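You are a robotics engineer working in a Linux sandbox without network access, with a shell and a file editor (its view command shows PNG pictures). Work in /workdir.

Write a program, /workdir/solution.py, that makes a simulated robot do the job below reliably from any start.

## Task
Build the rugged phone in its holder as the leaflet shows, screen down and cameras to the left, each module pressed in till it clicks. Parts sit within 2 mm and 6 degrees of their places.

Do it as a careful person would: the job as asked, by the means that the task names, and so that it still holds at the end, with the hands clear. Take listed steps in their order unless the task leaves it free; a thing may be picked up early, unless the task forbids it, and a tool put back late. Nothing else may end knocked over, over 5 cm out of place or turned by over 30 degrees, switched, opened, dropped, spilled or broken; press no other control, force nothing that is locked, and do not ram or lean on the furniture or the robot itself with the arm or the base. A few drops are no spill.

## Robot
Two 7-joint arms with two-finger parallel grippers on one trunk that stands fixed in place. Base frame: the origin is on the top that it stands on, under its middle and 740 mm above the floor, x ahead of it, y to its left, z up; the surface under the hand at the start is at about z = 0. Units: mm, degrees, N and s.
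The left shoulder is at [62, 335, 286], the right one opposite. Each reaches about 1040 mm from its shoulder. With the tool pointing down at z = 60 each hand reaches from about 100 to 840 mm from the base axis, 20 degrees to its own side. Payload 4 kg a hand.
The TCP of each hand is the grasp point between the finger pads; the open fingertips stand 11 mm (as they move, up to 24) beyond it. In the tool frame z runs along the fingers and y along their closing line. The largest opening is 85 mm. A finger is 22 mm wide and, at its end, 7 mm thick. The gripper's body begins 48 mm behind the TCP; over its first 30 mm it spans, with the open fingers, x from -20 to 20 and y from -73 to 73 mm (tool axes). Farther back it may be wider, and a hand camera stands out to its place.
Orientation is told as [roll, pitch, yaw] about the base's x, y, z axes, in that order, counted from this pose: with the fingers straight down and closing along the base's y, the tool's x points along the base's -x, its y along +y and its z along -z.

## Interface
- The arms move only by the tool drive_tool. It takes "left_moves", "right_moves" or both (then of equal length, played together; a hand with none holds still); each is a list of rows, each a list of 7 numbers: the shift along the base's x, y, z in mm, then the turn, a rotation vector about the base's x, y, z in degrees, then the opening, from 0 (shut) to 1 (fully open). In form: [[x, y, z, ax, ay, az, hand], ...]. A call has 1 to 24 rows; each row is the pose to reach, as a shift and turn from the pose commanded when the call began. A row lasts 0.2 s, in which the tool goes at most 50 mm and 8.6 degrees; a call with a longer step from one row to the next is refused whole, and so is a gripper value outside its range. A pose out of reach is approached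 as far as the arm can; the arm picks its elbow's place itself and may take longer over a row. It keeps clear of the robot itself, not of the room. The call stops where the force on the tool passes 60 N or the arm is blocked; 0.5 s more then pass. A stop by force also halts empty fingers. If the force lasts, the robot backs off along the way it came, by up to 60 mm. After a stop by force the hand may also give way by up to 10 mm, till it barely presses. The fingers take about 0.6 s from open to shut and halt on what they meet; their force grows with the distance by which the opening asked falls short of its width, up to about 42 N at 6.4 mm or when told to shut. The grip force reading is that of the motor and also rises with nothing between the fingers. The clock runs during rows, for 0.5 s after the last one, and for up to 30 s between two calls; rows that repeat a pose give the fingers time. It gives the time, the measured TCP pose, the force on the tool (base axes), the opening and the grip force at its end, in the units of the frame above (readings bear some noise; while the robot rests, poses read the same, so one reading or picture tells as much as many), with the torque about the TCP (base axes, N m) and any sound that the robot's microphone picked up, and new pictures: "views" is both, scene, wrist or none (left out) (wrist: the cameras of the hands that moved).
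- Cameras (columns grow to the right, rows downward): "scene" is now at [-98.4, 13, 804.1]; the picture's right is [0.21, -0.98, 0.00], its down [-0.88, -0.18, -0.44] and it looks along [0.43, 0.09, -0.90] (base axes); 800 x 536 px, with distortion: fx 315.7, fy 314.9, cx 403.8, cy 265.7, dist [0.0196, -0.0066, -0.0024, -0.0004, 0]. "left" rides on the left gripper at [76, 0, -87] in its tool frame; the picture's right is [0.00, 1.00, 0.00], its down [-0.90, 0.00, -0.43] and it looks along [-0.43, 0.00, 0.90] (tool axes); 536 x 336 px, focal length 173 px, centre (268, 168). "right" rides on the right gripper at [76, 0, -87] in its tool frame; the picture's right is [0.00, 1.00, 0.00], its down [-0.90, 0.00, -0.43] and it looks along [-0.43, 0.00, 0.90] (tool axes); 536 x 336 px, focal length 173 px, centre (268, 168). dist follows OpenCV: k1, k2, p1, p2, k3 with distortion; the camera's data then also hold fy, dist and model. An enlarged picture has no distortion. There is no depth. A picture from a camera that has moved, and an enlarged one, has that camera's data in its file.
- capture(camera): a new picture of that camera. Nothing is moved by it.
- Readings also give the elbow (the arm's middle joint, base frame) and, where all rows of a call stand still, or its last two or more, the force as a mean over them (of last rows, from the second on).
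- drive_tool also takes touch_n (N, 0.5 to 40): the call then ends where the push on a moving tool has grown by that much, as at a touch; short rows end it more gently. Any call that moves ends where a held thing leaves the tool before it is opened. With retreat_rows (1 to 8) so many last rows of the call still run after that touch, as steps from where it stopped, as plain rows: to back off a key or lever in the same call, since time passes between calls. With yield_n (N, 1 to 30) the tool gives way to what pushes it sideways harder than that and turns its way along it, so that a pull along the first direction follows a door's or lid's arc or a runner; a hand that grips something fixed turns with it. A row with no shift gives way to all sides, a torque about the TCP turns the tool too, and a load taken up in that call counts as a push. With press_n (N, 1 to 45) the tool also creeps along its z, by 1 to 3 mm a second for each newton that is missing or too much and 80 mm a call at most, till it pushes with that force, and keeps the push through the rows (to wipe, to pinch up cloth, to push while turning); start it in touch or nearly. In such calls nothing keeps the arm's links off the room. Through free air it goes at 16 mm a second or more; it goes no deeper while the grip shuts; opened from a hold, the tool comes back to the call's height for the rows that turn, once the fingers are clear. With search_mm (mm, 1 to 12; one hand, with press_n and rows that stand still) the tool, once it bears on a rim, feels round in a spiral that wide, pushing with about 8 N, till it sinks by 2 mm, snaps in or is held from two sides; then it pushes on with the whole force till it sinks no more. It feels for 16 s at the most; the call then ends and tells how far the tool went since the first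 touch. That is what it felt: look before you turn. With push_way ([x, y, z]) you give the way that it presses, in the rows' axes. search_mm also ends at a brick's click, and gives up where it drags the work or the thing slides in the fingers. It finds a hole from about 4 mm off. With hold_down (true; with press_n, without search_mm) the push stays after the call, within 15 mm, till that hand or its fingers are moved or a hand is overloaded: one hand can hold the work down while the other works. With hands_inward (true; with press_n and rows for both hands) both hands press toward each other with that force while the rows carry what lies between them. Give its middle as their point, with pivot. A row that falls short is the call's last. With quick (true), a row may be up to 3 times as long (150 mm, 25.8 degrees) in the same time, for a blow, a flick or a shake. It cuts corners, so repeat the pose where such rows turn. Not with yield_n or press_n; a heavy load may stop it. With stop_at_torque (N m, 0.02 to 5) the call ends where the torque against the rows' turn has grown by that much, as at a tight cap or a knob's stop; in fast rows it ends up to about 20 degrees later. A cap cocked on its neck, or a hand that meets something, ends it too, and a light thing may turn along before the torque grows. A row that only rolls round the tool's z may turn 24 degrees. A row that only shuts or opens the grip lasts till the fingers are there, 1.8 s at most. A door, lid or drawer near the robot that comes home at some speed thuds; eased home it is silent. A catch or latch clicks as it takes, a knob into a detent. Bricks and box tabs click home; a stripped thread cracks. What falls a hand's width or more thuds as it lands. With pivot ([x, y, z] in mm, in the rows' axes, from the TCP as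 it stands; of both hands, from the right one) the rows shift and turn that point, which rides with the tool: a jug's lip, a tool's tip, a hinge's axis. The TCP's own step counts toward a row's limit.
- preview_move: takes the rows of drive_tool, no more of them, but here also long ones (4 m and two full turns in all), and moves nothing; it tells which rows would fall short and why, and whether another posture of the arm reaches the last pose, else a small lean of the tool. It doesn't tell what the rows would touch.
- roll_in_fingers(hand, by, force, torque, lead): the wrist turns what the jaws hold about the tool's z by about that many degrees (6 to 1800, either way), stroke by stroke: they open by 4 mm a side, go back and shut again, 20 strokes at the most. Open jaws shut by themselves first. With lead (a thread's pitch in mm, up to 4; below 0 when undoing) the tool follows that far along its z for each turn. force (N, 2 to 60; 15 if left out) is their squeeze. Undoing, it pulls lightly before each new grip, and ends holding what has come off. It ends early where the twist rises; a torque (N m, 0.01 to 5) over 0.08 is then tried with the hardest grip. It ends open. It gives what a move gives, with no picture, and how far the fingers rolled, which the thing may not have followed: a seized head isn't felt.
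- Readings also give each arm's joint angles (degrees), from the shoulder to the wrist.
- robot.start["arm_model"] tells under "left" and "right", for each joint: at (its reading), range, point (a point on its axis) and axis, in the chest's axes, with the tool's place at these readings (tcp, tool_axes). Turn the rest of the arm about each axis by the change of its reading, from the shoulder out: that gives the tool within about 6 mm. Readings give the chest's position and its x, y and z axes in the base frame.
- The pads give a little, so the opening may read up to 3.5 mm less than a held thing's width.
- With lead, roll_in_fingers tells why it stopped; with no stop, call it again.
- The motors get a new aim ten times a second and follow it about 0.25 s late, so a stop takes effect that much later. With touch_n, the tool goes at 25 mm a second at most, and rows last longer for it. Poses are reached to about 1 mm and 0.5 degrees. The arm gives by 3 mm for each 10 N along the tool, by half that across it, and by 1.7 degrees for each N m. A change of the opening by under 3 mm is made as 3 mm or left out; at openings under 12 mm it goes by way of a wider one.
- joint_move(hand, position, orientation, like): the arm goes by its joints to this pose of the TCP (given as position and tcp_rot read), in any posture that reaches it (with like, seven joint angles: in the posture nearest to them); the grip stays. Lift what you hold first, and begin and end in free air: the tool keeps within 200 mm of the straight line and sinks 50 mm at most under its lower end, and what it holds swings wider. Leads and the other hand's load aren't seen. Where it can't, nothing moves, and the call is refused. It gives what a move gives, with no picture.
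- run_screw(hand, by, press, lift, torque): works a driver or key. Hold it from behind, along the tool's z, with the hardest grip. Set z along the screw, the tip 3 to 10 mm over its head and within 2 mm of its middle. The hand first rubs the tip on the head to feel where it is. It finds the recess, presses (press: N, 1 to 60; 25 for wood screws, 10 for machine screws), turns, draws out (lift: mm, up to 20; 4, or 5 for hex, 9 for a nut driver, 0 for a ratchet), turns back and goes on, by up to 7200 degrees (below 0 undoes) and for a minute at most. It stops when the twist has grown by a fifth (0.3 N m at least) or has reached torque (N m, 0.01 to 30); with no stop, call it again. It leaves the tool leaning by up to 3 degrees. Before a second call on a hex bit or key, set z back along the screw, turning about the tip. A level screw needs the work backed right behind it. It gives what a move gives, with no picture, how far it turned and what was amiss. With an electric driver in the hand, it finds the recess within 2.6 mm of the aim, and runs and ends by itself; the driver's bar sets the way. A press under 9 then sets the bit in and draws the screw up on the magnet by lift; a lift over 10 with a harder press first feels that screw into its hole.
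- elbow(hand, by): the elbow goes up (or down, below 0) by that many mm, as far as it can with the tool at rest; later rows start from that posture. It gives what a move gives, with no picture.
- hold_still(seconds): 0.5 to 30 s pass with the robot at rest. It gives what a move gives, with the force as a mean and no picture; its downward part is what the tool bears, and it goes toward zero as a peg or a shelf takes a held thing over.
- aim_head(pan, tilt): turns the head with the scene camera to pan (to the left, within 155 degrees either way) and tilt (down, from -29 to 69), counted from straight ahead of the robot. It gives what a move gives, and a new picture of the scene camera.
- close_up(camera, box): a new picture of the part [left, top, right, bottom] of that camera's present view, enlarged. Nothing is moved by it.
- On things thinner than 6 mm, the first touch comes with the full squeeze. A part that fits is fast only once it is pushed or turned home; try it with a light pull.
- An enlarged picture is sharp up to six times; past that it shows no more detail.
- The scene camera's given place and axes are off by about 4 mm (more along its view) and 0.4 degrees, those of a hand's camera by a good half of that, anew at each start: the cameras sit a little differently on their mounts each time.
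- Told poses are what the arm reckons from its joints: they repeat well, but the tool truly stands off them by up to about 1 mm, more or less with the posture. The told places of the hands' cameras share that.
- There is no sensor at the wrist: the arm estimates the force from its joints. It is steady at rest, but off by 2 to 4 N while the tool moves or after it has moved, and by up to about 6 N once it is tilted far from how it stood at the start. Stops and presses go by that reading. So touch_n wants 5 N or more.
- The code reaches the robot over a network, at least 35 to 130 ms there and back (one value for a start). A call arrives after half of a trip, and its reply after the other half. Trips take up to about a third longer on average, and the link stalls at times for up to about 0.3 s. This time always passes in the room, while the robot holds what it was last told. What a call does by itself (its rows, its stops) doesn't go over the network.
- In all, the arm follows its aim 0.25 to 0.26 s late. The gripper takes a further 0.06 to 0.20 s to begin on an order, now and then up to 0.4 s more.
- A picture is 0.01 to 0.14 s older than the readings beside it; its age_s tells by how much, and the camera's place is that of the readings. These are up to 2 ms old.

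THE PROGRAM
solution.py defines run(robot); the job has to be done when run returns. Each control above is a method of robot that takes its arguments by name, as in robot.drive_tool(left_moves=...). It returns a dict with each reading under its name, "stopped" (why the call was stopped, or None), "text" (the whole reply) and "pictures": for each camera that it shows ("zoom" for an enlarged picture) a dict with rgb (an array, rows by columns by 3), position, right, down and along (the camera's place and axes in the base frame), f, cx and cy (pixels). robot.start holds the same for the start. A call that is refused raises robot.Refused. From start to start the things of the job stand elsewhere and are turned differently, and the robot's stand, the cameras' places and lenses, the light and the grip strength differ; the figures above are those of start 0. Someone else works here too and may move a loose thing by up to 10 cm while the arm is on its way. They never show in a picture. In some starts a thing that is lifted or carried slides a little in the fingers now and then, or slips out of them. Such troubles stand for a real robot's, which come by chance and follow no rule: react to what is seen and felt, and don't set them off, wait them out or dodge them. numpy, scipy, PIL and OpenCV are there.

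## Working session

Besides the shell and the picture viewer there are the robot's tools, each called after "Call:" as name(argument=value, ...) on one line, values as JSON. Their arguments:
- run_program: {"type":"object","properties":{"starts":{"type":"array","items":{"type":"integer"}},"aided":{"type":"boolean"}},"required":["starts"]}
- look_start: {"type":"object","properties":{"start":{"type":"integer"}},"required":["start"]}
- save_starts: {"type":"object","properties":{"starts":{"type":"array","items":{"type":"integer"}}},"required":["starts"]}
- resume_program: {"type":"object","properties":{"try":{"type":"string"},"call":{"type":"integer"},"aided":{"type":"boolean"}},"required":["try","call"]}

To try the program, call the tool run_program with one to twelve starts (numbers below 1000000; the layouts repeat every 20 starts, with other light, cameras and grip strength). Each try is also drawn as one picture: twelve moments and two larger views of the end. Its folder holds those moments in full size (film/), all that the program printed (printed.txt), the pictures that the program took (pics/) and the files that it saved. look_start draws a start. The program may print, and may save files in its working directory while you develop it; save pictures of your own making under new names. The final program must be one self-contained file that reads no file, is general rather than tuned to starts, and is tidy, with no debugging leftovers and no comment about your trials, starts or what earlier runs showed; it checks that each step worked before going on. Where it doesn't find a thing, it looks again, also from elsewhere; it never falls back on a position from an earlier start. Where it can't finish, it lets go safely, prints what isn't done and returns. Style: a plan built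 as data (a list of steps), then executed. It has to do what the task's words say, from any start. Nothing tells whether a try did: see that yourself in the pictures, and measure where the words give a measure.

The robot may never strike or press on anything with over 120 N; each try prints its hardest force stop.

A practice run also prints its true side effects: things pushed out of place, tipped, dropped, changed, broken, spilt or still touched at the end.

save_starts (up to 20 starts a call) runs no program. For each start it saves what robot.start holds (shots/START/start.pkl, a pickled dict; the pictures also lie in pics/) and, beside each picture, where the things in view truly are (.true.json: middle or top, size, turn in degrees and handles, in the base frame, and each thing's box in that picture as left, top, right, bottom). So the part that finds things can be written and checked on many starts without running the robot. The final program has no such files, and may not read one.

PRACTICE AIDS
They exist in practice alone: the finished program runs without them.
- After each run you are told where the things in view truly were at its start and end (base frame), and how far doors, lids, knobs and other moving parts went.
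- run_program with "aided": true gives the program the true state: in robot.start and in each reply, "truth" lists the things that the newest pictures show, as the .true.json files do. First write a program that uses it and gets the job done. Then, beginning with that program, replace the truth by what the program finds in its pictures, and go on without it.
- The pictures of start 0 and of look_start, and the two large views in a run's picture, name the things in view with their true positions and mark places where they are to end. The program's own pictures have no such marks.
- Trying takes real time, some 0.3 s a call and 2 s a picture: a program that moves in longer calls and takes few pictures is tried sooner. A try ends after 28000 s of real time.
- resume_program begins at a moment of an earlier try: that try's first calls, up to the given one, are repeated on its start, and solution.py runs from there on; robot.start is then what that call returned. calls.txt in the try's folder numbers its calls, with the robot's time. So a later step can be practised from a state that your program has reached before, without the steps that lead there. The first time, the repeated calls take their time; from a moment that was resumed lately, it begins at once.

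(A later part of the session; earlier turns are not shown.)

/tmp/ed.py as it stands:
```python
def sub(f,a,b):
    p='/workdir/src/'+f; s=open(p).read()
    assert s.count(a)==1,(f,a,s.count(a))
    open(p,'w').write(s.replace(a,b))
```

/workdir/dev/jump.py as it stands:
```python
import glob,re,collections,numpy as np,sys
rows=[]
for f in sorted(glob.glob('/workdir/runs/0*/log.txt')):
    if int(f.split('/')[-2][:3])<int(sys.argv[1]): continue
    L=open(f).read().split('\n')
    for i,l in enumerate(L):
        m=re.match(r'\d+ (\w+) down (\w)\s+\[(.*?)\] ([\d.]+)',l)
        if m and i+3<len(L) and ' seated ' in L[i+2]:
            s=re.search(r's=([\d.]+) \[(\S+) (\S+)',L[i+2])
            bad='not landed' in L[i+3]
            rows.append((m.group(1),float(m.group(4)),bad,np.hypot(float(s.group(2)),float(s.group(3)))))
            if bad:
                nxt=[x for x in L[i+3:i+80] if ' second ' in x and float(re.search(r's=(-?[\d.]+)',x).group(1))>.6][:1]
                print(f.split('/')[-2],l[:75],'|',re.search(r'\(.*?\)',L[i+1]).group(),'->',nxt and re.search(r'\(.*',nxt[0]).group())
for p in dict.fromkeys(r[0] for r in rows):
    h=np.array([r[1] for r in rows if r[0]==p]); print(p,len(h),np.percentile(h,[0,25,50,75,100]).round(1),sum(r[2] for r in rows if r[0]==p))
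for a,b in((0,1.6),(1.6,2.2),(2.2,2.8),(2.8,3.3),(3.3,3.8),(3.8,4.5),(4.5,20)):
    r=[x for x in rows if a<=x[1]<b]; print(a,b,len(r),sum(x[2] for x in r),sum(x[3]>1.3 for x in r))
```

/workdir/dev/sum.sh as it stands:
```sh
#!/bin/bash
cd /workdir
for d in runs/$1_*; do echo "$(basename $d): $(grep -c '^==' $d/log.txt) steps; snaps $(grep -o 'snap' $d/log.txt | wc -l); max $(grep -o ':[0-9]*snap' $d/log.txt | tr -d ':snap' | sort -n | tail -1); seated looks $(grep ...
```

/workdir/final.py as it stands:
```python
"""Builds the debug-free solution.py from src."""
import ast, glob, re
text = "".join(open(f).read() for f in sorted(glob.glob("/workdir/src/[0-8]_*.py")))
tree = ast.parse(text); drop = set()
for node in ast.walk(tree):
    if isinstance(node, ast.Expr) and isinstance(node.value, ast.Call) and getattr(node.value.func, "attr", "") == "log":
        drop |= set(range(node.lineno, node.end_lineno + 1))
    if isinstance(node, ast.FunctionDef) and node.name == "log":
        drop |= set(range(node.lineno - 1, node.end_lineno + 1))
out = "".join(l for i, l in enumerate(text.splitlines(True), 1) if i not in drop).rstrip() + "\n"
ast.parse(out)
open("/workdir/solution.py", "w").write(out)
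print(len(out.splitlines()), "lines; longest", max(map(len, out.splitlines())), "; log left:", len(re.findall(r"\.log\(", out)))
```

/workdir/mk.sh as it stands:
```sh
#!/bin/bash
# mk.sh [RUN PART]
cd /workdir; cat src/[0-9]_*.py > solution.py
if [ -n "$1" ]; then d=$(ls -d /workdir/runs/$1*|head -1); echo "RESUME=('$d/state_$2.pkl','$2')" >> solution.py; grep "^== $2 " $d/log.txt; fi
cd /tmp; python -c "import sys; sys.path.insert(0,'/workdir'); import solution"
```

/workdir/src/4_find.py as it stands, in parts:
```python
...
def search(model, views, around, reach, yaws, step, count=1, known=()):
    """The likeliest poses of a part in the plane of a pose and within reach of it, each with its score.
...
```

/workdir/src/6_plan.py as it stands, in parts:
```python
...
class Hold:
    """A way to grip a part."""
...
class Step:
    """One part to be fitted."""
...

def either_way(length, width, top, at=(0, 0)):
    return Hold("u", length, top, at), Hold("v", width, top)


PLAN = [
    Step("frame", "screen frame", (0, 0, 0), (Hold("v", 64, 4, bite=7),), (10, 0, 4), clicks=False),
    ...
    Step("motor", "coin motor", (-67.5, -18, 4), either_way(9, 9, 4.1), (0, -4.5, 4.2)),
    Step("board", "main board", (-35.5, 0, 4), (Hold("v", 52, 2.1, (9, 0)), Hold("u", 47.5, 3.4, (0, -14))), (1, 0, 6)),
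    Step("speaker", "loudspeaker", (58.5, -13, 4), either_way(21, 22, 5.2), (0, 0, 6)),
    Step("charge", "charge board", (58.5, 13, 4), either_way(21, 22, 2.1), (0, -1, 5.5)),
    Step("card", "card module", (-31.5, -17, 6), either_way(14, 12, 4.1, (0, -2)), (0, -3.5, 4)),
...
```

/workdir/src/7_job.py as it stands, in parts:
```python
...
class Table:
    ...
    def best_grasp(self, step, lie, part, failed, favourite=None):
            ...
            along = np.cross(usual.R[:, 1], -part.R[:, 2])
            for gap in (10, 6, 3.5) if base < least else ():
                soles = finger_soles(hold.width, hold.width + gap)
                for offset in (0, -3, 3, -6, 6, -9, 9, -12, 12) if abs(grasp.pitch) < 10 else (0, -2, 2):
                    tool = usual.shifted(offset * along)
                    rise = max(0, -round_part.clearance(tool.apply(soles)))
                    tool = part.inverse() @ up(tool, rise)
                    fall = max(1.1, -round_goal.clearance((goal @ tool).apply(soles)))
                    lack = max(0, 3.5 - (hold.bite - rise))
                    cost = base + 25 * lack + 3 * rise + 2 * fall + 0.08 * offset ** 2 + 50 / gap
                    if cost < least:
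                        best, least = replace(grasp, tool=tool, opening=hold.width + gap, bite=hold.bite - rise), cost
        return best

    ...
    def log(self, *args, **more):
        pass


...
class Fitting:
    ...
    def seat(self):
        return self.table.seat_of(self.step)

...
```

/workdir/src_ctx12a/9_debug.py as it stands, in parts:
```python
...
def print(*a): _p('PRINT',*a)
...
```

```bash
cd /workdir; python - <<'E'
import glob,re,collections,numpy as np
M=[];C=collections.Counter();X=collections.Counter()
for f in sorted(glob.glob('runs/0*/log.txt')):
    if not re.search('0(35|38|46|48|51|55|61|65)_',f): continue
    Z=collections.defaultdict(list);P=collections.defaultdict(list); side=None
    for l in open(f):
        m=re.match(r'\d+ (\w+) second (\w) \(\S+ \S+ (\S+) .*s=(\S+) 0',l)
        if m: side=m.group(2)
        if m and float(m.group(4))>.7 and 9<float(m.group(3))<17: Z[side].append(float(m.group(3))-13)
        m=re.match(r'PRINT ([\w ]+): .*(left the tool|slipped|missed)',l)
        if m: (X if m.group(2)=='missed' else C)[m.group(1)+(f[5:17] if m.group(2)=='missed' else '')]+=1
    for s,z in Z.items():
        if len(z)>3: M.append((round(np.median(z),2),round(np.std(z),2),f[5:17],s))
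M.sort(); print(M[:6],M[-3:],np.percentile([m[0] for m in M],[5,25,50,75,95]),np.median([m[1] for m in M])); print(C,X)
E
```

```text
[(np.float64(-0.98), np.float64(0.59), '048_start84/', 'r'), (np.float64(-0.73), np.float64(0.39), '038_start54/', 'r'), (np.float64(-0.61), np.float64(0.51), '048_start82/', 'r'), (np.float64(-0.52), np.float64(0.83), '048_start81/', 'r'), (np.float64(-0.5), np.float64(0.41), '055_start110', 'r'), (np.float64(-0.47), np.float64(0.66), '055_start104', 'r')] [(np.float64(1.25), np.float64(0.53), '038_start52/', 'l'), (np.float64(1.43), np.float64(0.68), '038_start55/', 'r'), (np.float64(1.58), np.float64(0.8), '051_start94/', 'r')] [-0.328  0.08   0.29   0.5    0.906] 0.47
Counter({'cell': 7, 'fingerprint reader': 6, 'camera window': 5, 'card module': 5, 'medium camera': 4, 'screen frame': 3, 'charge board': 3, 'large camera': 3, 'copper shield': 2, 'back cover': 2, 'charging coil': 2, 'finger grip': 2, 'earpiece': 1, 'loudspeaker': 1, 'power link': 1, 'antenna block': 1, 'main board': 1, 'small camera': 1, 'coin motor': 1}) Counter({'medium camera051_start92/': 3, 'screen frame048_start80/': 2, 'fingerprint reader035_start48/': 1, 'card module048_start84/': 1, 'power link048_start84/': 1, 'fingerprint reader048_start84/': 1, 'fingerprint reader048_start85/': 1, 'power link051_start93/': 1})
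```

```bash
cd /workdir/dev && python - <<'E'
from ed import sub
sub('6_plan.py','''def either_way(length, width, top, at=(0, 0)):
    return Hold("u", length, top, at), Hold("v", width, top)
''','''def either_way(length, width, top, at=(0, 0)):
    """The two ways to grip a block. Fingertips far below a thin one would leave it far to fall onto its seat."""
    bite = min(Hold.bite, top + 0.4)
    return Hold("u", length, top, at, bite), Hold("v", width, top, bite=bite)
''')
sub('6_plan.py','''    Step("board", "main board", (-35.5, 0, 4), (Hold("v", 52, 2.1, (9, 0)), Hold("u", 47.5, 3.4, (0, -14))), (1, 0, 6)),
''','''    Step("board", "main board", (-35.5, 0, 4),
         (Hold("v", 52, 2.1, (9, 0), bite=3), Hold("u", 47.5, 3.4, (0, -14))), (1, 0, 6)),
''')
sub('7_job.py','lack = max(0, 3.5 - (hold.bite - rise))','lack = max(0, rise - max(0, hold.bite - 3.5))')
E
cd ..; for s in 126 127 128; do grep -B5 -A2 "HEARD pop" runs/065_start$s/log.txt | cut -c1-150; echo; done; grep -h "cell seated" runs/0[56]*/log.txt | sed 's/.*\[//; s/|//; s/\]//' | awk '{n++; for(i=1;i<=6;i++){s[i]+=$i; q[i]+=$i*$i}} END{for(i=1;i<=6;i++) printf "%.2f±%.2f ", s[i]/n, sqrt(q[i]/n-(s[i]/n)^2); print n}'
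```

```text
838 cell in hand l (373.9 -37.4 39.04 y-89.9 t0.2) s=0.73 [0.14 0.22 -0.00 | -0.2 0.1 0.3] 
844 cell down l  [-0.11 0.11 0.05 | -0.1 -0.1 -0.3] 1.50 w48.0 g20 F[-1 -1  0]
844 cell in hand l (372.8 -37.6 25.61 y-90.1 t0.3) s=0.77 [0.02 -0.04 0.00 | -0.1 -0.1 -0.2] 
848 cell seated l (373.0 -37.3 25.00 y-91.1 t0.5) s=0.75 [-0.38 -0.20 1.00 | 0.5 -0.2 -0.9] 
cell press [0.9 -0.7] -1.5:9 -1.3:12 -1.0:18snap -0.9:24 
HEARD pop call 570 ['press', 'go', 'follow', 'drive']
858 cell seated l (372.9 -37.7 25.00 y-90.9 t0.6) s=0.79 [-0.01 -0.33 1.00 | 0.6 -0.3 -0.7] 
cell press [0.9 -0.7] -1.5:9 -1.4:13 -0.4:18snap -0.2:23 -0.1:29 0.0:35 

849 cell in hand r (372.4 159.9 38.75 y-90.2 t0.2) s=0.89 [0.32 0.06 0.00 | -0.2 0.1 -0.2] 
857 cell down r  [0.14 -0.11 -0.30 | 0.1 0.0 0.2] 1.50 w48.1 g18 F[ 1  0 -1]
857 cell in hand r (372.6 161.0 26.41 y-90.2 t0.7) s=0.73 [0.09 -0.02 0.00 | -0.4 -0.3 -0.0] 
861 cell seated r (372.5 161.3 25.00 y-90.2 t0.2) s=0.81 [-0.22 -0.18 1.00 | -0.2 0.1 -0.2] 
cell press [0.5 0.2] -1.4:5 -1.2:9 -0.7:14snap -0.5:18 
HEARD pop call 570 ['press', 'go', 'follow', 'drive']
871 cell seated r (372.2 160.9 25.00 y-89.6 t0.4) s=0.69 [0.15 -0.43 1.00 | 0.4 0.1 0.4] 
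cell press [0.4 0.8] -1.4:6 -1.1:10 0.1:15snap 0.2:19 0.2:24 0.3:29 

866 cell in hand l (373.7 -37.7 39.34 y-89.7 t0.5) s=0.74 [-0.17 0.27 0.00 | 0.5 0.0 -0.1] 
877 cell down l  [0.11 -0.31 -0.55 | 0.0 -0.2 -0.3] 1.50 w48.1 g19 F[-1  0  4]
877 cell in hand l (373.5 -37.9 25.95 y-89.7 t0.4) s=0.83 [-0.05 0.03 -0.00 | 0.3 -0.2 -0.0] 
880 cell seated l (373.5 -37.2 25.00 y-89.7 t0.6) s=0.82 [-0.80 0.02 1.00 | -0.4 0.4 0.2] 
cell press [0.7 -0.9] -1.8:10 -1.3:16snap -1.3:21 
HEARD pop call 606 ['press', 'go', 'follow', 'drive']
890 cell seated l (373.3 -37.6 25.00 y-89.9 t1.1) s=0.79 [-0.33 -0.22 1.00 | 0.4 1.0 0.0] 
cell press [0.7 -0.5] -1.9:11 -1.3:16snap -0.7:22 -0.6:28 -0.5:33 

-0.05±0.48 -0.03±0.23 1.00±0.00 0.49±0.56 0.04±0.53 -0.12±0.64 65
```

```bash
cd /workdir; python final.py; ./mk.sh
```

```text
1958 lines; longest 120 ; log left: 0
```

Call:
run_program(starts=[136,137,138,139,140,141,142,143,144,145,146,147])

```text
start 136: the program ran to its end; ended at 1421 s after 950 calls; force stops 0; side effects: none; picture: runs/071_start136/film.png
truly, at the start (base frame, mm): screen frame middle [206.0, 8.0, 16.0], turned -91.0 degrees; vibration coin motor middle [350.0, 377.0, 15.0], turned -133.0 degrees; earpiece middle [431.0, 379.0, 16.0], turned -135.0 degrees; antenna block middle [447.0, 300.0, 16.0], turned -135.0 degrees; main board middle [403.0, -193.0, 16.0], turned -109.0 degrees; charge board middle [479.0, 341.0, 16.0], turned -124.0 degrees; loudspeaker middle [285.0, 295.0, 16.0], turned -127.0 degrees; copper shield middle [415.0, 259.0, 15.0], turned -130.0 degrees; card module middle [318.0, 336.0, 15.0], turned -123.0 degrees; large camera middle [398.0, 338.0, 17.0], turned -129.0 degrees; medium camera middle [382.0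, 418.0, 16.0], turned -136.0 degrees; small camera middle [383.0, 218.0, 16.0], turned -128.0 degrees; phone cell middle [324.0, -165.0, 17.0], turned -110.0 degrees; charging coil middle [294.0, -235.0, 14.0], turned -107.0 degrees; red power link middle [363.0, 293.0, 17.0], turned -128.0 degrees; orange bridge ribbon middle [361.0, -288.0, 17.0], turned -111.0 degrees
truly, at the end (base frame, mm): screen frame middle [373.0, 30.0, 23.0], turned -90.0 degrees; vibration coin motor middle [355.0, 97.0, 26.0], turned -122.0 degrees; earpiece middle [373.0, 97.0, 27.0], turned -90.0 degrees; antenna block middle [391.0, 97.0, 27.0], turned -89.0 degrees; main board middle [373.0, 65.0, 27.0], turned -89.0 degrees; charge board middle [386.0, -29.0, 27.0], turned -90.0 degrees; copper shield middle [390.0, 61.0, 28.0], turned -90.0 degrees; card module middle [356.0, 61.0, 28.0], turned -90.0 degrees; large camera middle [356.0, 80.0, 29.0], turned -89.0 degrees; medium camera middle [373.0, 81.0, 29.0], turned -180.0 degrees; small camera middle [389.0, 81.0, 29.0], turned -90.0 degrees; phone cell middle [373.0, 12.0, 28.0], turned -90.0 degrees; red power link middle [360.0, 40.0, 29.0], turned -90.0 degrees; green back cover middle [373.0, 30.0, 31.0], turned -90.0 degrees; camera window middle [373.0, 81.0, 38.0], turned -90.0 degrees; fingerprint reader middle [373.0, 54.0, 38.0], turned -141.0 degrees

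start 137: the program ran to its end; ended at 1225 s after 861 calls; force stops 0; side effects: none; picture: runs/071_start137/film.png
truly, at the start (base frame, mm): screen frame middle [205.0, 151.0, 16.0], turned -83.0 degrees; vibration coin motor middle [206.0, 412.0, 15.0], turned -111.0 degrees; earpiece middle [279.0, 445.0, 16.0], turned -113.0 degrees; antenna block middle [325.0, 378.0, 16.0], turned -113.0 degrees; main board middle [303.0, -48.0, 16.0], turned -98.0 degrees; charge board middle [339.0, 428.0, 16.0], turned -102.0 degrees; loudspeaker middle [177.0, 312.0, 16.0], turned -105.0 degrees; copper shield middle [310.0, 328.0, 15.0], turned -108.0 degrees; card module middle [191.0, 362.0, 15.0], turned -101.0 degrees; large camera middle [265.0, 395.0, 17.0], turned -107.0 degrees; medium camera middle [220.0, 462.0, 16.0], turned -113.0 degrees; small camera middle [296.0, 278.0, 16.0], turned -106.0 degrees; phone cell middle [220.0, -34.0, 17.0], turned -100.0 degrees; charging coil middle [204.0, -109.0, 14.0], turned -97.0 degrees; red power link middle [249.0, 339.0, 17.0], turned -106.0 degrees; orange bridge ribbon middle [279.0, -149.0, 17.0], turned -101.0 degrees
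truly, at the end (base frame, mm): screen frame middle [373.0, 130.0, 23.0], turned -90.0 degrees; vibration coin motor middle [355.0, 198.0, 26.0], turned -117.0 degrees; earpiece middle [373.0, 198.0, 27.0], turned -90.0 degrees; main board middle [373.0, 166.0, 27.0], turned -90.0 degrees; charge board middle [386.0, 72.0, 27.0], turned -90.0 degrees; copper shield middle [390.0, 161.0, 28.0], turned -91.0 degrees; large camera middle [356.0, 181.0, 29.0], turned -90.0 degrees; medium camera middle [373.0, 181.0, 29.0], turned -88.0 degrees; small camera middle [389.0, 181.0, 29.0], turned -89.0 degrees; red power link middle [359.0, 141.0, 29.0], turned -89.0 degrees; green back cover middle [373.0, 130.0, 31.0], turned -90.0 degrees; camera window middle [373.0, 181.0, 38.0], turned -90.0 degrees; fingerprint reader middle [373.0, 154.0, 38.0], turned -122.0 degrees; orange finger grip middle [373.0, 102.0, 38.0], turned -90.0 degrees

start 138: the program ran to its end; ended at 1323 s after 914 calls; force stops 0; side effects: none; picture: runs/071_start138/film.png
truly, at the start (base frame, mm): screen frame middle [212.0, 207.0, 16.0], turned -76.0 degrees; earpiece middle [289.0, 502.0, 16.0], turned -111.0 degrees; antenna block middle [337.0, 437.0, 16.0], turned -111.0 degrees; main board middle [416.0, 31.0, 16.0], turned -91.0 degrees; charge board middle [349.0, 487.0, 16.0], turned -100.0 degrees; loudspeaker middle [192.0, 366.0, 16.0], turned -102.0 degrees; copper shield middle [324.0, 386.0, 15.0], turned -106.0 degrees; card module middle [204.0, 416.0, 15.0], turned -98.0 degrees; large camera middle [277.0, 452.0, 17.0], turned -105.0 degrees; medium camera middle [229.0, 517.0, 16.0], turned -111.0 degrees; small camera middle [312.0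, 336.0, 16.0], turned -104.0 degrees; phone cell middle [333.0, 34.0, 17.0], turned -92.0 degrees; charging coil middle [327.0, -43.0, 14.0], turned -89.0 degrees; red power link middle [263.0, 395.0, 17.0], turned -104.0 degrees; orange bridge ribbon middle [406.0, -72.0, 17.0], turned -93.0 degrees; green back cover middle [483.0, 276.0, 7.0], turned -81.0 degrees
truly, at the end (base frame, mm): screen frame middle [373.0, 180.0, 23.0], turned -90.0 degrees; earpiece middle [373.0, 248.0, 27.0], turned -89.0 degrees; main board middle [373.0, 216.0, 27.0], turned -90.0 degrees; charge board middle [386.0, 122.0, 27.0], turned -87.0 degrees; loudspeaker middle [360.0, 122.0, 27.0], turned -90.0 degrees; copper shield middle [390.0, 212.0, 28.0], turned -89.0 degrees; card module middle [356.0, 212.0, 28.0], turned -90.0 degrees; large camera middle [356.0, 231.0, 29.0], turned -90.0 degrees; medium camera middle [373.0, 231.0, 29.0], turned -90.0 degrees; phone cell middle [373.0, 162.0, 28.0], turned -90.0 degrees; charging coil middle [363.0, 156.0, 32.0], turned -90.0 degrees; red power link middle [359.0, 191.0, 29.0], turned -90.0 degrees; orange bridge ribbon middle [385.0, 162.0, 29.0], turned -90.0 degrees; green back cover middle [373.0, 180.0, 31.0], turned -90.0 degrees; camera window middle [373.0, 231.0, 38.0], turned -90.0 degrees; fingerprint reader middle [373.0, 204.0, 38.0], turned -104.0 degrees

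start 139: the program ran to its end; ended at 1345 s after 936 calls; force stops 0; side effects: none; picture: runs/071_start139/film.png
truly, at the start (base frame, mm): screen frame middle [234.0, 30.0, 16.0], turned -84.0 degrees; earpiece middle [302.0, 348.0, 16.0], turned -91.0 degrees; antenna block middle [369.0, 303.0, 16.0], turned -91.0 degrees; main board middle [272.0, -240.0, 16.0], turned -60.0 degrees; charge board middle [364.0, 354.0, 16.0], turned -80.0 degrees; loudspeaker middle [256.0, 186.0, 16.0], turned -83.0 degrees; copper shield middle [374.0, 251.0, 15.0], turned -86.0 degrees; card module middle [251.0, 238.0, 15.0], turned -79.0 degrees; large camera middle [307.0, 296.0, 17.0], turned -85.0 degrees; medium camera middle [240.0, 342.0, 16.0], turned -92.0 degrees; small camera middle [380.0, 199.0, 16.0], turned -84.0 degrees; phone cell middle [199.0, -281.0, 17.0], turned -61.0 degrees; charging coil middle [233.0, -349.0, 14.0], turned -58.0 degrees; red power link middle [313.0, 239.0, 17.0], turned -84.0 degrees; orange bridge ribbon middle [316.0, -334.0, 17.0], turned -62.0 degrees; green back cover middle [485.0, -42.0, 7.0], turned -97.0 degrees
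truly, at the end (base frame, mm): screen frame middle [373.0, -20.0, 23.0], turned -90.0 degrees; antenna block middle [391.0, 48.0, 27.0], turned -90.0 degrees; charge board middle [386.0, -78.0, 27.0], turned -93.0 degrees; copper shield middle [390.0, 12.0, 28.0], turned -90.0 degrees; small camera middle [389.0, 31.0, 29.0], turned -89.0 degrees; green back cover middle [373.0, -20.0, 31.0], turned -90.0 degrees; camera window middle [373.0, 31.0, 38.0], turned -90.0 degrees; fingerprint reader middle [373.0, 4.0, 38.0], turned -96.0 degrees; orange finger grip middle [373.0, -48.0, 38.0], turned -90.0 degrees

start 140: the program ran to its end; ended at 1252 s after 885 calls; force stops 0; side effects: none; picture: runs/071_start140/film.png
truly, at the start (base frame, mm): screen frame middle [247.0, -41.0, 16.0], turned -91.0 degrees; vibration coin motor middle [181.0, 245.0, 15.0], turned -108.0 degrees; earpiece middle [254.0, 281.0, 16.0], turned -111.0 degrees; antenna block middle [302.0, 216.0, 16.0], turned -110.0 degrees; main board middle [304.0, -188.0, 16.0], turned -88.0 degrees; charge board middle [314.0, 267.0, 16.0], turned -99.0 degrees; loudspeaker middle [157.0, 144.0, 16.0], turned -102.0 degrees; copper shield middle [290.0, 166.0, 15.0], turned -105.0 degrees; card module middle [169.0, 195.0, 15.0], turned -98.0 degrees; large camera middle [241.0, 231.0, 17.0], turned -105.0 degrees; medium camera middle [193.0, 296.0, 16.0], turned -111.0 degrees; small camera middle [277.0, 115.0, 16.0], turned -103.0 degrees; phone cell middle [220.0, -189.0, 17.0], turned -90.0 degrees; charging coil middle [218.0, -265.0, 14.0], turned -87.0 degrees; red power link middle [228.0, 174.0, 17.0], turned -104.0 degrees; orange bridge ribbon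 middle [298.0, -292.0, 17.0], turned -91.0 degrees
truly, at the end (base frame, mm): screen frame middle [373.0, -20.0, 23.0], turned -90.0 degrees; earpiece middle [373.0, 47.0, 27.0], turned -90.0 degrees; antenna block middle [391.0, 47.0, 27.0], turned -90.0 degrees; main board middle [373.0, 15.0, 27.0], turned -91.0 degrees; charge board middle [386.0, -79.0, 27.0], turned -89.0 degrees; copper shield middle [390.0, 11.0, 28.0], turned -90.0 degrees; small camera middle [390.0, 30.0, 29.0], turned -90.0 degrees; orange bridge ribbon middle [385.0, -39.0, 29.0], turned -90.0 degrees; green back cover middle [373.0, -20.0, 31.0], turned -90.0 degrees; camera window middle [373.0, 31.0, 38.0], turned -90.0 degrees; fingerprint reader middle [373.0, 4.0, 38.0], turned -105.0 degrees; orange finger grip middle [373.0, -48.0, 38.0], turned -90.0 degrees

start 141: the program ran to its end; ended at 1419 s after 941 calls; force stops 0; side effects: none; picture: runs/071_start141/film.png
truly, at the start (base frame, mm): screen frame middle [240.0, 130.0, 16.0], turned -67.0 degrees; vibration coin motor middle [203.0, 481.0, 15.0], turned -106.0 degrees; earpiece middle [274.0, 520.0, 16.0], turned -108.0 degrees; antenna block middle [324.0, 457.0, 16.0], turned -108.0 degrees; main board middle [349.0, -25.0, 16.0], turned -95.0 degrees; charge board middle [334.0, 508.0, 16.0], turned -97.0 degrees; loudspeaker middle [183.0, 379.0, 16.0], turned -100.0 degrees; copper shield middle [314.0, 406.0, 15.0], turned -103.0 degrees; card module middle [193.0, 430.0, 15.0], turned -96.0 degrees; large camera middle [264.0, 469.0, 17.0], turned -102.0 degrees; medium camera middle [213.0, 532.0, 16.0], turned -109.0 degrees; small camera middle [304.0, 355.0, 16.0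], turned -101.0 degrees; phone cell middle [265.0, -17.0, 17.0], turned -96.0 degrees; charging coil middle [254.0, -92.0, 14.0], turned -93.0 degrees; red power link middle [252.0, 412.0, 17.0], turned -102.0 degrees; orange bridge ribbon middle [331.0, -128.0, 17.0], turned -97.0 degrees
truly, at the end (base frame, mm): screen frame middle [373.0, 180.0, 23.0], turned -90.0 degrees; earpiece middle [373.0, 248.0, 27.0], turned -90.0 degrees; antenna block middle [391.0, 248.0, 27.0], turned -89.0 degrees; main board middle [373.0, 216.0, 27.0], turned -90.0 degrees; charge board middle [386.0, 122.0, 27.0], turned -89.0 degrees; copper shield middle [390.0, 212.0, 28.0], turned -90.0 degrees; large camera middle [356.0, 231.0, 29.0], turned -89.0 degrees; small camera middle [389.0, 231.0, 29.0], turned -90.0 degrees; phone cell middle [373.0, 162.0, 28.0], turned -90.0 degrees; red power link middle [360.0, 191.0, 29.0], turned -88.0 degrees; green back cover middle [373.0, 180.0, 31.0], turned -90.0 degrees; camera window middle [373.0, 231.0, 38.0], turned -90.0 degrees; fingerprint reader middle [373.0, 204.0, 38.0], turned -102.0 degrees; orange finger grip middle [373.0, 152.0, 38.0], turned -90.0 degrees

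start 142: the program ran to its end; ended at 1369 s after 959 calls; force stops 0; side effects: none; picture: runs/071_start142/film.png
truly, at the start (base frame, mm): screen frame middle [247.0, -31.0, 16.0], turned -104.0 degrees; earpiece middle [244.0, 287.0, 16.0], turned -79.0 degrees; main board middle [296.0, -245.0, 16.0], turned -88.0 degrees; charge board middle [303.0, 306.0, 16.0], turned -67.0 degrees; loudspeaker middle [234.0, 119.0, 16.0], turned -70.0 degrees; copper shield middle [336.0, 207.0, 15.0], turned -74.0 degrees; card module middle [218.0, 168.0, 15.0], turned -66.0 degrees; large camera middle [261.0, 237.0, 17.0], turned -73.0 degrees; medium camera middle [185.0, 267.0, 16.0], turned -79.0 degrees; small camera middle [352.0, 158.0, 16.0], turned -71.0 degrees; phone cell middle [212.0, -247.0, 17.0], turned -89.0 degrees; charging coil middle [210.0, -323.0, 14.0], turned -86.0 degrees; red power link middle [279.0, 182.0, 17.0], turned -72.0 degrees; orange bridge ribbon middle [291.0, -349.0, 17.0], turned -90.0 degrees; green back cover middle [475.0, -76.0, 7.0], turned -108.0 degrees; camera window middle [226.0, -385.0, 15.0], turned -84.0 degrees
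truly, at the end (base frame, mm): screen frame middle [373.0, -20.0, 23.0], turned -90.0 degrees; small camera middle [389.0, 31.0, 29.0], turned -90.0 degrees; green back cover middle [373.0, -20.0, 31.0], turned -90.0 degrees; camera window middle [373.0, 31.0, 38.0], turned -90.0 degrees; fingerprint reader middle [373.0, 4.0, 38.0], turned -73.0 degrees; orange finger grip middle [373.0, -48.0, 38.0], turned -90.0 degrees

start 143: the program ran to its end; ended at 1329 s after 878 calls; force stops 0; side effects: none; picture: runs/071_start143/film.png
truly, at the start (base frame, mm): screen frame middle [186.0, 244.0, 16.0], turned -81.0 degrees; vibration coin motor middle [309.0, 474.0, 15.0], turned -86.0 degrees; earpiece middle [363.0, 535.0, 16.0], turned -89.0 degrees; antenna block middle [432.0, 492.0, 16.0], turned -89.0 degrees; main board middle [290.0, -32.0, 16.0], turned -118.0 degrees; charge board middle [424.0, 544.0, 16.0], turned -77.0 degrees; loudspeaker middle [324.0, 371.0, 16.0], turned -80.0 degrees; copper shield middle [439.0, 441.0, 15.0], turned -84.0 degrees; card module middle [317.0, 423.0, 15.0], turned -76.0 degrees; large camera middle [371.0, 483.0, 17.0], turned -83.0 degrees; medium camera middle [302.0, 526.0, 16.0], turned -89.0 degrees; phone cell middle [216.0, 9.0, 17.0], turned -120.0 degrees; charging coil middle [176.0, -55.0, 14.0], turned -117.0 degrees; red power link middle [379.0, 426.0, 17.0], turned -82.0 degrees; orange bridge ribbon middle [232.0, -119.0, 17.0], turned -121.0 degrees; green back cover middle [430.0, 211.0, 7.0], turned -96.0 degrees
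truly, at the end (base frame, mm): screen frame middle [323.0, 180.0, 23.0], turned -90.0 degrees; vibration coin motor middle [305.0, 247.0, 26.0], turned -96.0 degrees; earpiece middle [323.0, 247.0, 27.0], turned -89.0 degrees; charge board middle [336.0, 121.0, 27.0], turned -89.0 degrees; loudspeaker middle [310.0, 121.0, 27.0], turned -90.0 degrees; copper shield middle [340.0, 211.0, 28.0], turned -90.0 degrees; card module middle [306.0, 211.0, 28.0], turned -90.0 degrees; large camera middle [306.0, 231.0, 29.0], turned -89.0 degrees; medium camera middle [323.0, 231.0, 29.0], turned -89.0 degrees; red power link middle [309.0, 190.0, 29.0], turned -90.0 degrees; green back cover middle [323.0, 180.0, 31.0], turned -90.0 degrees; camera window middle [323.0, 231.0, 38.0], turned -90.0 degrees; fingerprint reader middle [323.0, 204.0, 38.0], turned -78.0 degrees; orange finger grip middle [323.0, 152.0, 38.0], turned -90.0 degrees

start 144: the program ran to its end; ended at 1408 s after 962 calls; force stops 0; side effects: none; picture: runs/071_start144/film.png
truly, at the start (base frame, mm): screen frame middle [220.0, -3.0, 16.0], turned -95.0 degrees; vibration coin motor middle [275.0, 300.0, 15.0], turned -110.0 degrees; earpiece middle [348.0, 335.0, 16.0], turned -112.0 degrees; main board middle [367.0, -212.0, 16.0], turned -116.0 degrees; charge board middle [408.0, 319.0, 16.0], turned -101.0 degrees; loudspeaker middle [248.0, 200.0, 16.0], turned -104.0 degrees; copper shield middle [381.0, 218.0, 15.0], turned -107.0 degrees; card module middle [261.0, 250.0, 15.0], turned -100.0 degrees; large camera middle [335.0, 284.0, 17.0], turned -106.0 degrees; medium camera middle [288.0, 351.0, 16.0], turned -112.0 degrees; small camera middle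 [368.0, 168.0, 16.0], turned -105.0 degrees; phone cell middle [292.0, -174.0, 17.0], turned -117.0 degrees; charging coil middle [255.0, -240.0, 14.0], turned -115.0 degrees; red power link middle [320.0, 228.0, 17.0], turned -105.0 degrees; orange bridge ribbon middle [314.0, -301.0, 17.0], turned -119.0 degrees; green back cover middle [469.0, 32.0, 7.0], turned -81.0 degrees
truly, at the end (base frame, mm): screen frame middle [373.0, 30.0, 23.0], turned -90.0 degrees; vibration coin motor middle [355.0, 97.0, 26.0], turned -120.0 degrees; earpiece middle [373.0, 97.0, 27.0], turned -90.0 degrees; main board middle [373.0, 65.0, 27.0], turned -90.0 degrees; charge board middle [386.0, -29.0, 27.0], turned -90.0 degrees; loudspeaker middle [360.0, -29.0, 27.0], turned -90.0 degrees; copper shield middle [390.0, 61.0, 28.0], turned -90.0 degrees; card module middle [356.0, 61.0, 28.0], turned -90.0 degrees; large camera middle [356.0, 81.0, 29.0], turned -90.0 degrees; medium camera middle [373.0, 81.0, 29.0], turned -90.0 degrees; phone cell middle [373.0, 12.0, 28.0], turned -90.0 degrees; charging coil middle [363.0, 6.0, 32.0], turned -90.0 degrees; red power link middle [359.0, 40.0, 29.0], turned -90.0 degrees; orange bridge ribbon middle [385.0, 12.0, 29.0], turned -90.0 degrees; green back cover middle [373.0, 30.0, 31.0], turned -90.0 degrees; camera window middle [373.0, 81.0, 38.0], turned -90.0 degrees

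start 145: the program ran to its end; ended at 1524 s after 1000 calls; force stops 0; side effects: none; picture: runs/071_start145/film.png
truly, at the start (base frame, mm): screen frame middle [228.0, -21.0, 16.0], turned -74.0 degrees; earpiece middle [397.0, 321.0, 16.0], turned -83.0 degrees; antenna block middle [470.0, 286.0, 16.0], turned -83.0 degrees; main board middle [301.0, -248.0, 16.0], turned -77.0 degrees; charge board middle [457.0, 337.0, 16.0], turned -71.0 degrees; loudspeaker middle [375.0, 155.0, 16.0], turned -74.0 degrees; copper shield middle [483.0, 236.0, 15.0], turned -78.0 degrees; card module middle [362.0, 205.0, 15.0], turned -70.0 degrees; large camera middle [410.0, 271.0, 17.0], turned -77.0 degrees; medium camera middle [337.0, 306.0, 16.0], turned -83.0 degrees; small camera middle [495.0, 186.0, 16.0], turned -75.0 degrees; phone cell middle [219.0, -265.0, 17.0], turned -79.0 degrees; charging coil middle [231.0, -340.0, 14.0], turned -76.0 degrees; red power link middle [424.0, 215.0, 17.0], turned -76.0 degrees; orange bridge ribbon middle [315.0, -351.0, 17.0], turned -80.0 degrees; green back cover middle [478.0, 31.0, 7.0], turned -87.0 degrees
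truly, at the end (base frame, mm): screen frame middle [373.0, -20.0, 23.0], turned -90.0 degrees; earpiece middle [373.0, 48.0, 27.0], turned -90.0 degrees; main board middle [373.0, 16.0, 27.0], turned -90.0 degrees; charge board middle [386.0, -78.0, 27.0], turned -90.0 degrees; loudspeaker middle [360.0, -78.0, 27.0], turned -90.0 degrees; copper shield middle [390.0, 12.0, 28.0], turned -90.0 degrees; card module middle [356.0, 12.0, 28.0], turned -90.0 degrees; large camera middle [356.0, 31.0, 29.0], turned -93.0 degrees; medium camera middle [373.0, 31.0, 29.0], turned -92.0 degrees; red power link middle [359.0, -9.0, 29.0], turned -90.0 degrees; orange bridge ribbon middle [385.0, -38.0, 29.0], turned -90.0 degrees; green back cover middle [373.0, -20.0, 31.0], turned -90.0 degrees; camera window middle [373.0, 31.0, 38.0], turned -90.0 degrees; fingerprint reader middle [373.0, 4.0, 38.0], turned -73.0 degrees; orange finger grip middle [373.0, -48.0, 38.0], turned -90.0 degrees

start 146: the program ran to its end; ended at 1306 s after 911 calls; force stops 0; side effects: none; picture: runs/071_start146/film.png
truly, at the start (base frame, mm): screen frame middle [209.0, -41.0, 16.0], turned -108.0 degrees; earpiece middle [245.0, 315.0, 16.0], turned -73.0 degrees; antenna block middle [323.0, 293.0, 16.0], turned -73.0 degrees; main board middle [363.0, -236.0, 16.0], turned -85.0 degrees; charge board middle [302.0, 340.0, 16.0], turned -61.0 degrees; loudspeaker middle [253.0, 147.0, 16.0], turned -64.0 degrees; copper shield middle [345.0, 246.0, 15.0], turned -68.0 degrees; card module middle [232.0, 194.0, 15.0], turned -60.0 degrees; large camera middle [267.0, 267.0, 17.0], turned -67.0 degrees; medium camera middle [189.0, 289.0, 16.0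], turned -73.0 degrees; small camera middle [366.0, 198.0, 16.0], turned -65.0 degrees; phone cell middle [279.0, -242.0, 17.0], turned -87.0 degrees; charging coil middle [280.0, -318.0, 14.0], turned -84.0 degrees; red power link middle [291.0, 215.0, 17.0], turned -66.0 degrees; orange bridge ribbon middle [362.0, -340.0, 17.0], turned -88.0 degrees; green back cover middle [462.0, 15.0, 7.0], turned -83.0 degrees
truly, at the end (base frame, mm): screen frame middle [373.0, -20.0, 23.0], turned -90.0 degrees; antenna block middle [391.0, 48.0, 27.0], turned -90.0 degrees; main board middle [373.0, 16.0, 27.0], turned -90.0 degrees; charge board middle [386.0, -78.0, 27.0], turned -90.0 degrees; copper shield middle [390.0, 12.0, 28.0], turned -90.0 degrees; large camera middle [356.0, 31.0, 29.0], turned -89.0 degrees; small camera middle [389.0, 31.0, 29.0], turned -89.0 degrees; phone cell middle [373.0, -38.0, 28.0], turned -90.0 degrees; red power link middle [359.0, -9.0, 29.0], turned -90.0 degrees; orange bridge ribbon middle [385.0, -38.0, 29.0], turned -90.0 degrees; green back cover middle [373.0, -20.0, 31.0], turned -90.0 degrees; camera window middle [373.0, 31.0, 38.0], turned -90.0 degrees; fingerprint reader middle [373.0, 4.0, 38.0], turned -66.0 degrees; orange finger grip middle [373.0, -48.0, 38.0], turned -90.0 degrees

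start 147: the program ran to its end; ended at 1330 s after 932 calls; force stops 0; side effects: none; picture: runs/071_start147/film.png
truly, at the start (base frame, mm): screen frame middle [212.0, 200.0, 16.0], turned -64.0 degrees; vibration coin motor middle [224.0, 504.0, 15.0], turned -124.0 degrees; earpiece middle [304.0, 519.0, 16.0], turned -126.0 degrees; antenna block middle [332.0, 444.0, 16.0], turned -126.0 degrees; main board middle [232.0, -20.0, 16.0], turned -77.0 degrees; charge board middle [358.0, 489.0, 16.0], turned -115.0 degrees; loudspeaker middle [173.0, 413.0, 16.0], turned -118.0 degrees; copper shield middle [307.0, 398.0, 15.0], turned -121.0 degrees; card module middle [199.0, 459.0, 15.0], turned -114.0 degrees; large camera middle [278.0, 474.0, 17.0], turned -120.0 degrees; medium camera middle [249.0, 549.0, 16.0], turned -127.0 degrees; small camera middle [282.0, 353.0, 16.0], turned -119.0 degrees; phone cell middle [150.0, -38.0, 17.0], turned -79.0 degrees; charging coil middle [162.0, -113.0, 14.0], turned -76.0 degrees; red power link middle [250.0, 423.0, 17.0], turned -120.0 degrees; orange bridge ribbon middle [246.0, -124.0, 17.0], turned -80.0 degrees
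truly, at the end (base frame, mm): screen frame middle [373.0, 180.0, 23.0], turned -90.0 degrees; vibration coin motor middle [355.0, 248.0, 26.0], turned -124.0 degrees; earpiece middle [373.0, 248.0, 27.0], turned -90.0 degrees; antenna block middle [391.0, 248.0, 27.0], turned -90.0 degrees; charge board middle [386.0, 122.0, 27.0], turned -92.0 degrees; copper shield middle [390.0, 212.0, 28.0], turned -90.0 degrees; card module middle [356.0, 212.0, 28.0], turned -88.0 degrees; large camera middle [356.0, 231.0, 29.0], turned -88.0 degrees; medium camera middle [373.0, 231.0, 29.0], turned -88.0 degrees; small camera middle [389.0, 231.0, 29.0], turned -90.0 degrees; red power link middle [359.0, 191.0, 29.0], turned -90.0 degrees; green back cover middle [373.0, 180.0, 31.0], turned -90.0 degrees; camera window middle [373.0, 231.0, 38.0], turned -90.0 degrees; fingerprint reader middle [373.0, 204.0, 38.0], turned -121.0 degrees; orange finger grip middle [373.0, 152.0, 38.0], turned -90.0 degrees
```

```bash
cd /workdir; dev/sum.sh 071 | uniq -c | cut -c5-; python dev/jump.py 71 | grep "^board\|^charge\|^coil\|start"
```

```text
  1 071_start136: 20 steps; snaps 19; max 32; seated looks 21
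  1 PRINT cell:  the held thing left the tool
  1 PRINT cell: the fingers missed it
  1 PRINT cell: it is not where it was seen
  1 071_start137: 20 steps; snaps 19; max 29; seated looks 21
  1 071_start138: 20 steps; snaps 19; max 37; seated looks 23
  1 PRINT charge board: it has not landed on its seat
  1 071_start139: 20 steps; snaps 19; max 40; seated looks 24
  1 PRINT main board:  the held thing left the tool
  1 071_start140: 20 steps; snaps 19; max 40; seated looks 21
  1 071_start141: 20 steps; snaps 19; max 36; seated looks 22
  1 PRINT screen frame:  the held thing left the tool
  1 PRINT screen frame: what lies there is something else
  1 PRINT camera window:  the held thing left the tool
  1 071_start142: 20 steps; snaps 19; max 30; seated looks 21
  1 PRINT charge board:  the held thing left the tool
  1 PRINT charging coil:  the held thing left the tool
  1 071_start143: 20 steps; snaps 19; max 35; seated looks 22
  1 071_start144: 20 steps; snaps 19; max 35; seated looks 21
  1 PRINT charge board:  the held thing left the tool
  1 PRINT charge board: it had to be drawn into the open
  1 PRINT finger grip:  the held thing left the tool
  1 071_start145: 20 steps; snaps 19; max 30; seated looks 21
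  1 PRINT small camera:  the held thing left the tool
  3 PRINT small camera: what lies there is something else
  1 PRINT cell:  the held thing left the tool
  1 PRINT cell: the fingers missed it
  1 071_start146: 20 steps; snaps 19; max 32; seated looks 22
  1 PRINT main board:  the held thing left the tool
  1 HEARD snap call 463 ['stroke', 'go', 'follow', 'drive']
  1 071_start147: 20 steps; snaps 19; max 31; seated looks 22
  2 PRINT charging coil: the fingers missed it
071_start138 529 charge down l  [0.44 0.20 -0.03 | 0.0 0.1 -0.2] 3.92 w20.7 g17 F[ 0 -1  | (386.9 121.4 27.93 y-89.6 t0.1) -> (385.8 121.3 24.93 y-97.3 t0.9) s=0.79 0 
board 12 [2.5 2.7 3.1 3.3 3.4] 0
charge 12 [2.4 2.7 3.  3.5 4. ] 1
coil 12 [1.8 2.4 2.6 3.  4.7] 0
```

```bash
cd /workdir; for s in 139 142 144 146 147 136 145; do grep -B3 "PRINT \(main board\|charge board\|charging coil\|cell\).*\(left the tool\|missed\)" runs/071_start$s/log.txt | grep -v "first\|^--\|PRINT" | sed "s/drive_tool \[.*\] stopped//; s/(.* hand).*comma//" | cut -c1-130 | sed "s/^/$s /"; done; python - <<'E'
import glob,re,numpy as np
X=[]
for f in sorted(glob.glob('runs/0*/log.txt')):
    if not re.search('0(46|48|51|55|61|65|71)_',f): continue
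    L=open(f).read().split('\n'); x=[]
    for i,l in enumerate(L):
        m=re.match(r'\d+ (\w+) in hand .*\[(\S+) (\S+) \S+ \| (\S+) (\S+) (\S+)\]',l)
        if m and ' down ' in L[i-1] and m.group(1) not in('frame','cover'): x.append((round(float(np.hypot(float(m.group(2)),float(m.group(3)))),1),m.group(1),f[5:17]))
    X+=x
X.sort(reverse=True); print(len(X),X[:14])
E
```

```text
139 327 board second l (271.6 -240.4 13.49 y-59.6 t0.1) s=0.78 0 
139 341 board gripped l  [9.45 -0.93 22.40 | t0.1] v 0 62 w50.3 g16 F[-2  0  4]
139 STOPPED 341.4  in row 3 n [array([ 276., -248.,   44.])]
142 433 charge second r (302.2 305.6 11.90 y-67.7 t0.5) s=0.85 0 
142 444 charge gripped r  [-0.03 -0.20 23.77 | t0.2] u 0 31 w20.8 g18 F[ 0  1 -3]
142 STOPPED 450.9  in row 10 (right hand): the held thing left the tool; the comm [array([378.,  97.,  49.])]
142 1022 coil second l (209.7 -323.5 13.41 y-86.3 t0.1) s=0.91 0 
142 1032 coil gripped l  [0.16 -0.54 24.61 | t4.0] u -4 36 w26.0 g17 F[0 1 4]
142 STOPPED 1033.6  in row 5 n [array([ 227., -324.,   46.])]
144 453 charge second l (407.3 318.5 12.46 y-100.8 t1.1) s=0.85 0 
144 466 charge gripped l  [0.15 0.32 24.38 | t0.1] u 0 31 w20.5 g17 F[2 1 3]
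144 STOPPED 475.0  in row 20  [array([376.,   4.,  63.])]
146 315 board second r (363.2 -235.6 12.91 y-85.4 t0.2) s=0.83 0 
146 324 board gripped r  [8.86 -0.15 22.16 | t0.2] v 0 62 w50.4 g18 F[-3  1  7]
146 STOPPED 324.7  in row 3  [array([ 364., -244.,   44.])]
147 991 coil second l (161.8 -112.1 13.44 y-75.8 t0.0) s=0.92 0 
147 1000 coil gripped l  [-0.65 -1.98 25.90 | t0.1] u 0 36 w19.5 g1 F[ 1 -2  5]
147 1009 coil second l (162.4 -114.5 13.58 y-75.6 t0.1) s=0.92 0 
147 1022 coil gripped l  [1.23 -1.61 25.80 | t0.2] u 0 36 w22.1 g0 F[ 0 -3  5]
136 807 cell second l (323.4 -164.2 13.16 y-110.2 t0.3) s=0.80 0 
136 816 cell gripped l  [-0.05 0.32 23.09 | t0.1] v 0 58 w48.0 g17 F[-2 -1  1]
136 STOPPED 819.5  in row 15  [array([273., -59.,  32.])]
136 849 cell second l (274.7 -76.0 -0.31 y-103.5 t1.0) s=0.82 0 
136 862 cell gripped l  [-0.24 0.13 22.40 | t0.2] v 0 58 w44.5 g0 F[0 0 1]
145 940 cell second l (218.8 -264.8 12.87 y-78.9 t0.3) s=0.76 0 
145 950 cell gripped l  [-0.06 0.01 23.19 | t0.1] v 0 58 w48.1 g18 F[-2  0  0]
145 STOPPED 956.0  in row 5 n [array([338., -74.,  62.])]
145 990 cell second l (318.7 -82.7 14.83 y-71.2 t29.9) s=0.61 0 
145 1009 cell gripped l  [0.48 1.31 26.19 | t0.2] v 0 58 w42.3 g7 F[-2  0  8]
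1458 [(1.8, 'link', '071_start147'), (1.4, 'cell', '071_start136'), (1.2, 'cell', '071_start136'), (1.0, 'earpiece', '055_start109'), (1.0, 'earpiece', '055_start100'), (0.9, 'earpiece', '055_start100'), (0.9, 'charge', '065_start135'), (0.7, 'large', '051_start98/'), (0.7, 'earpiece', '055_start109'), (0.6, 'speaker', '071_start147'), (0.6, 'link', '065_start133'), (0.5, 'speaker', '046_start68/'), (0.5, 'shield', '071_start142'), (0.4, 'small', '061_start116')]
```

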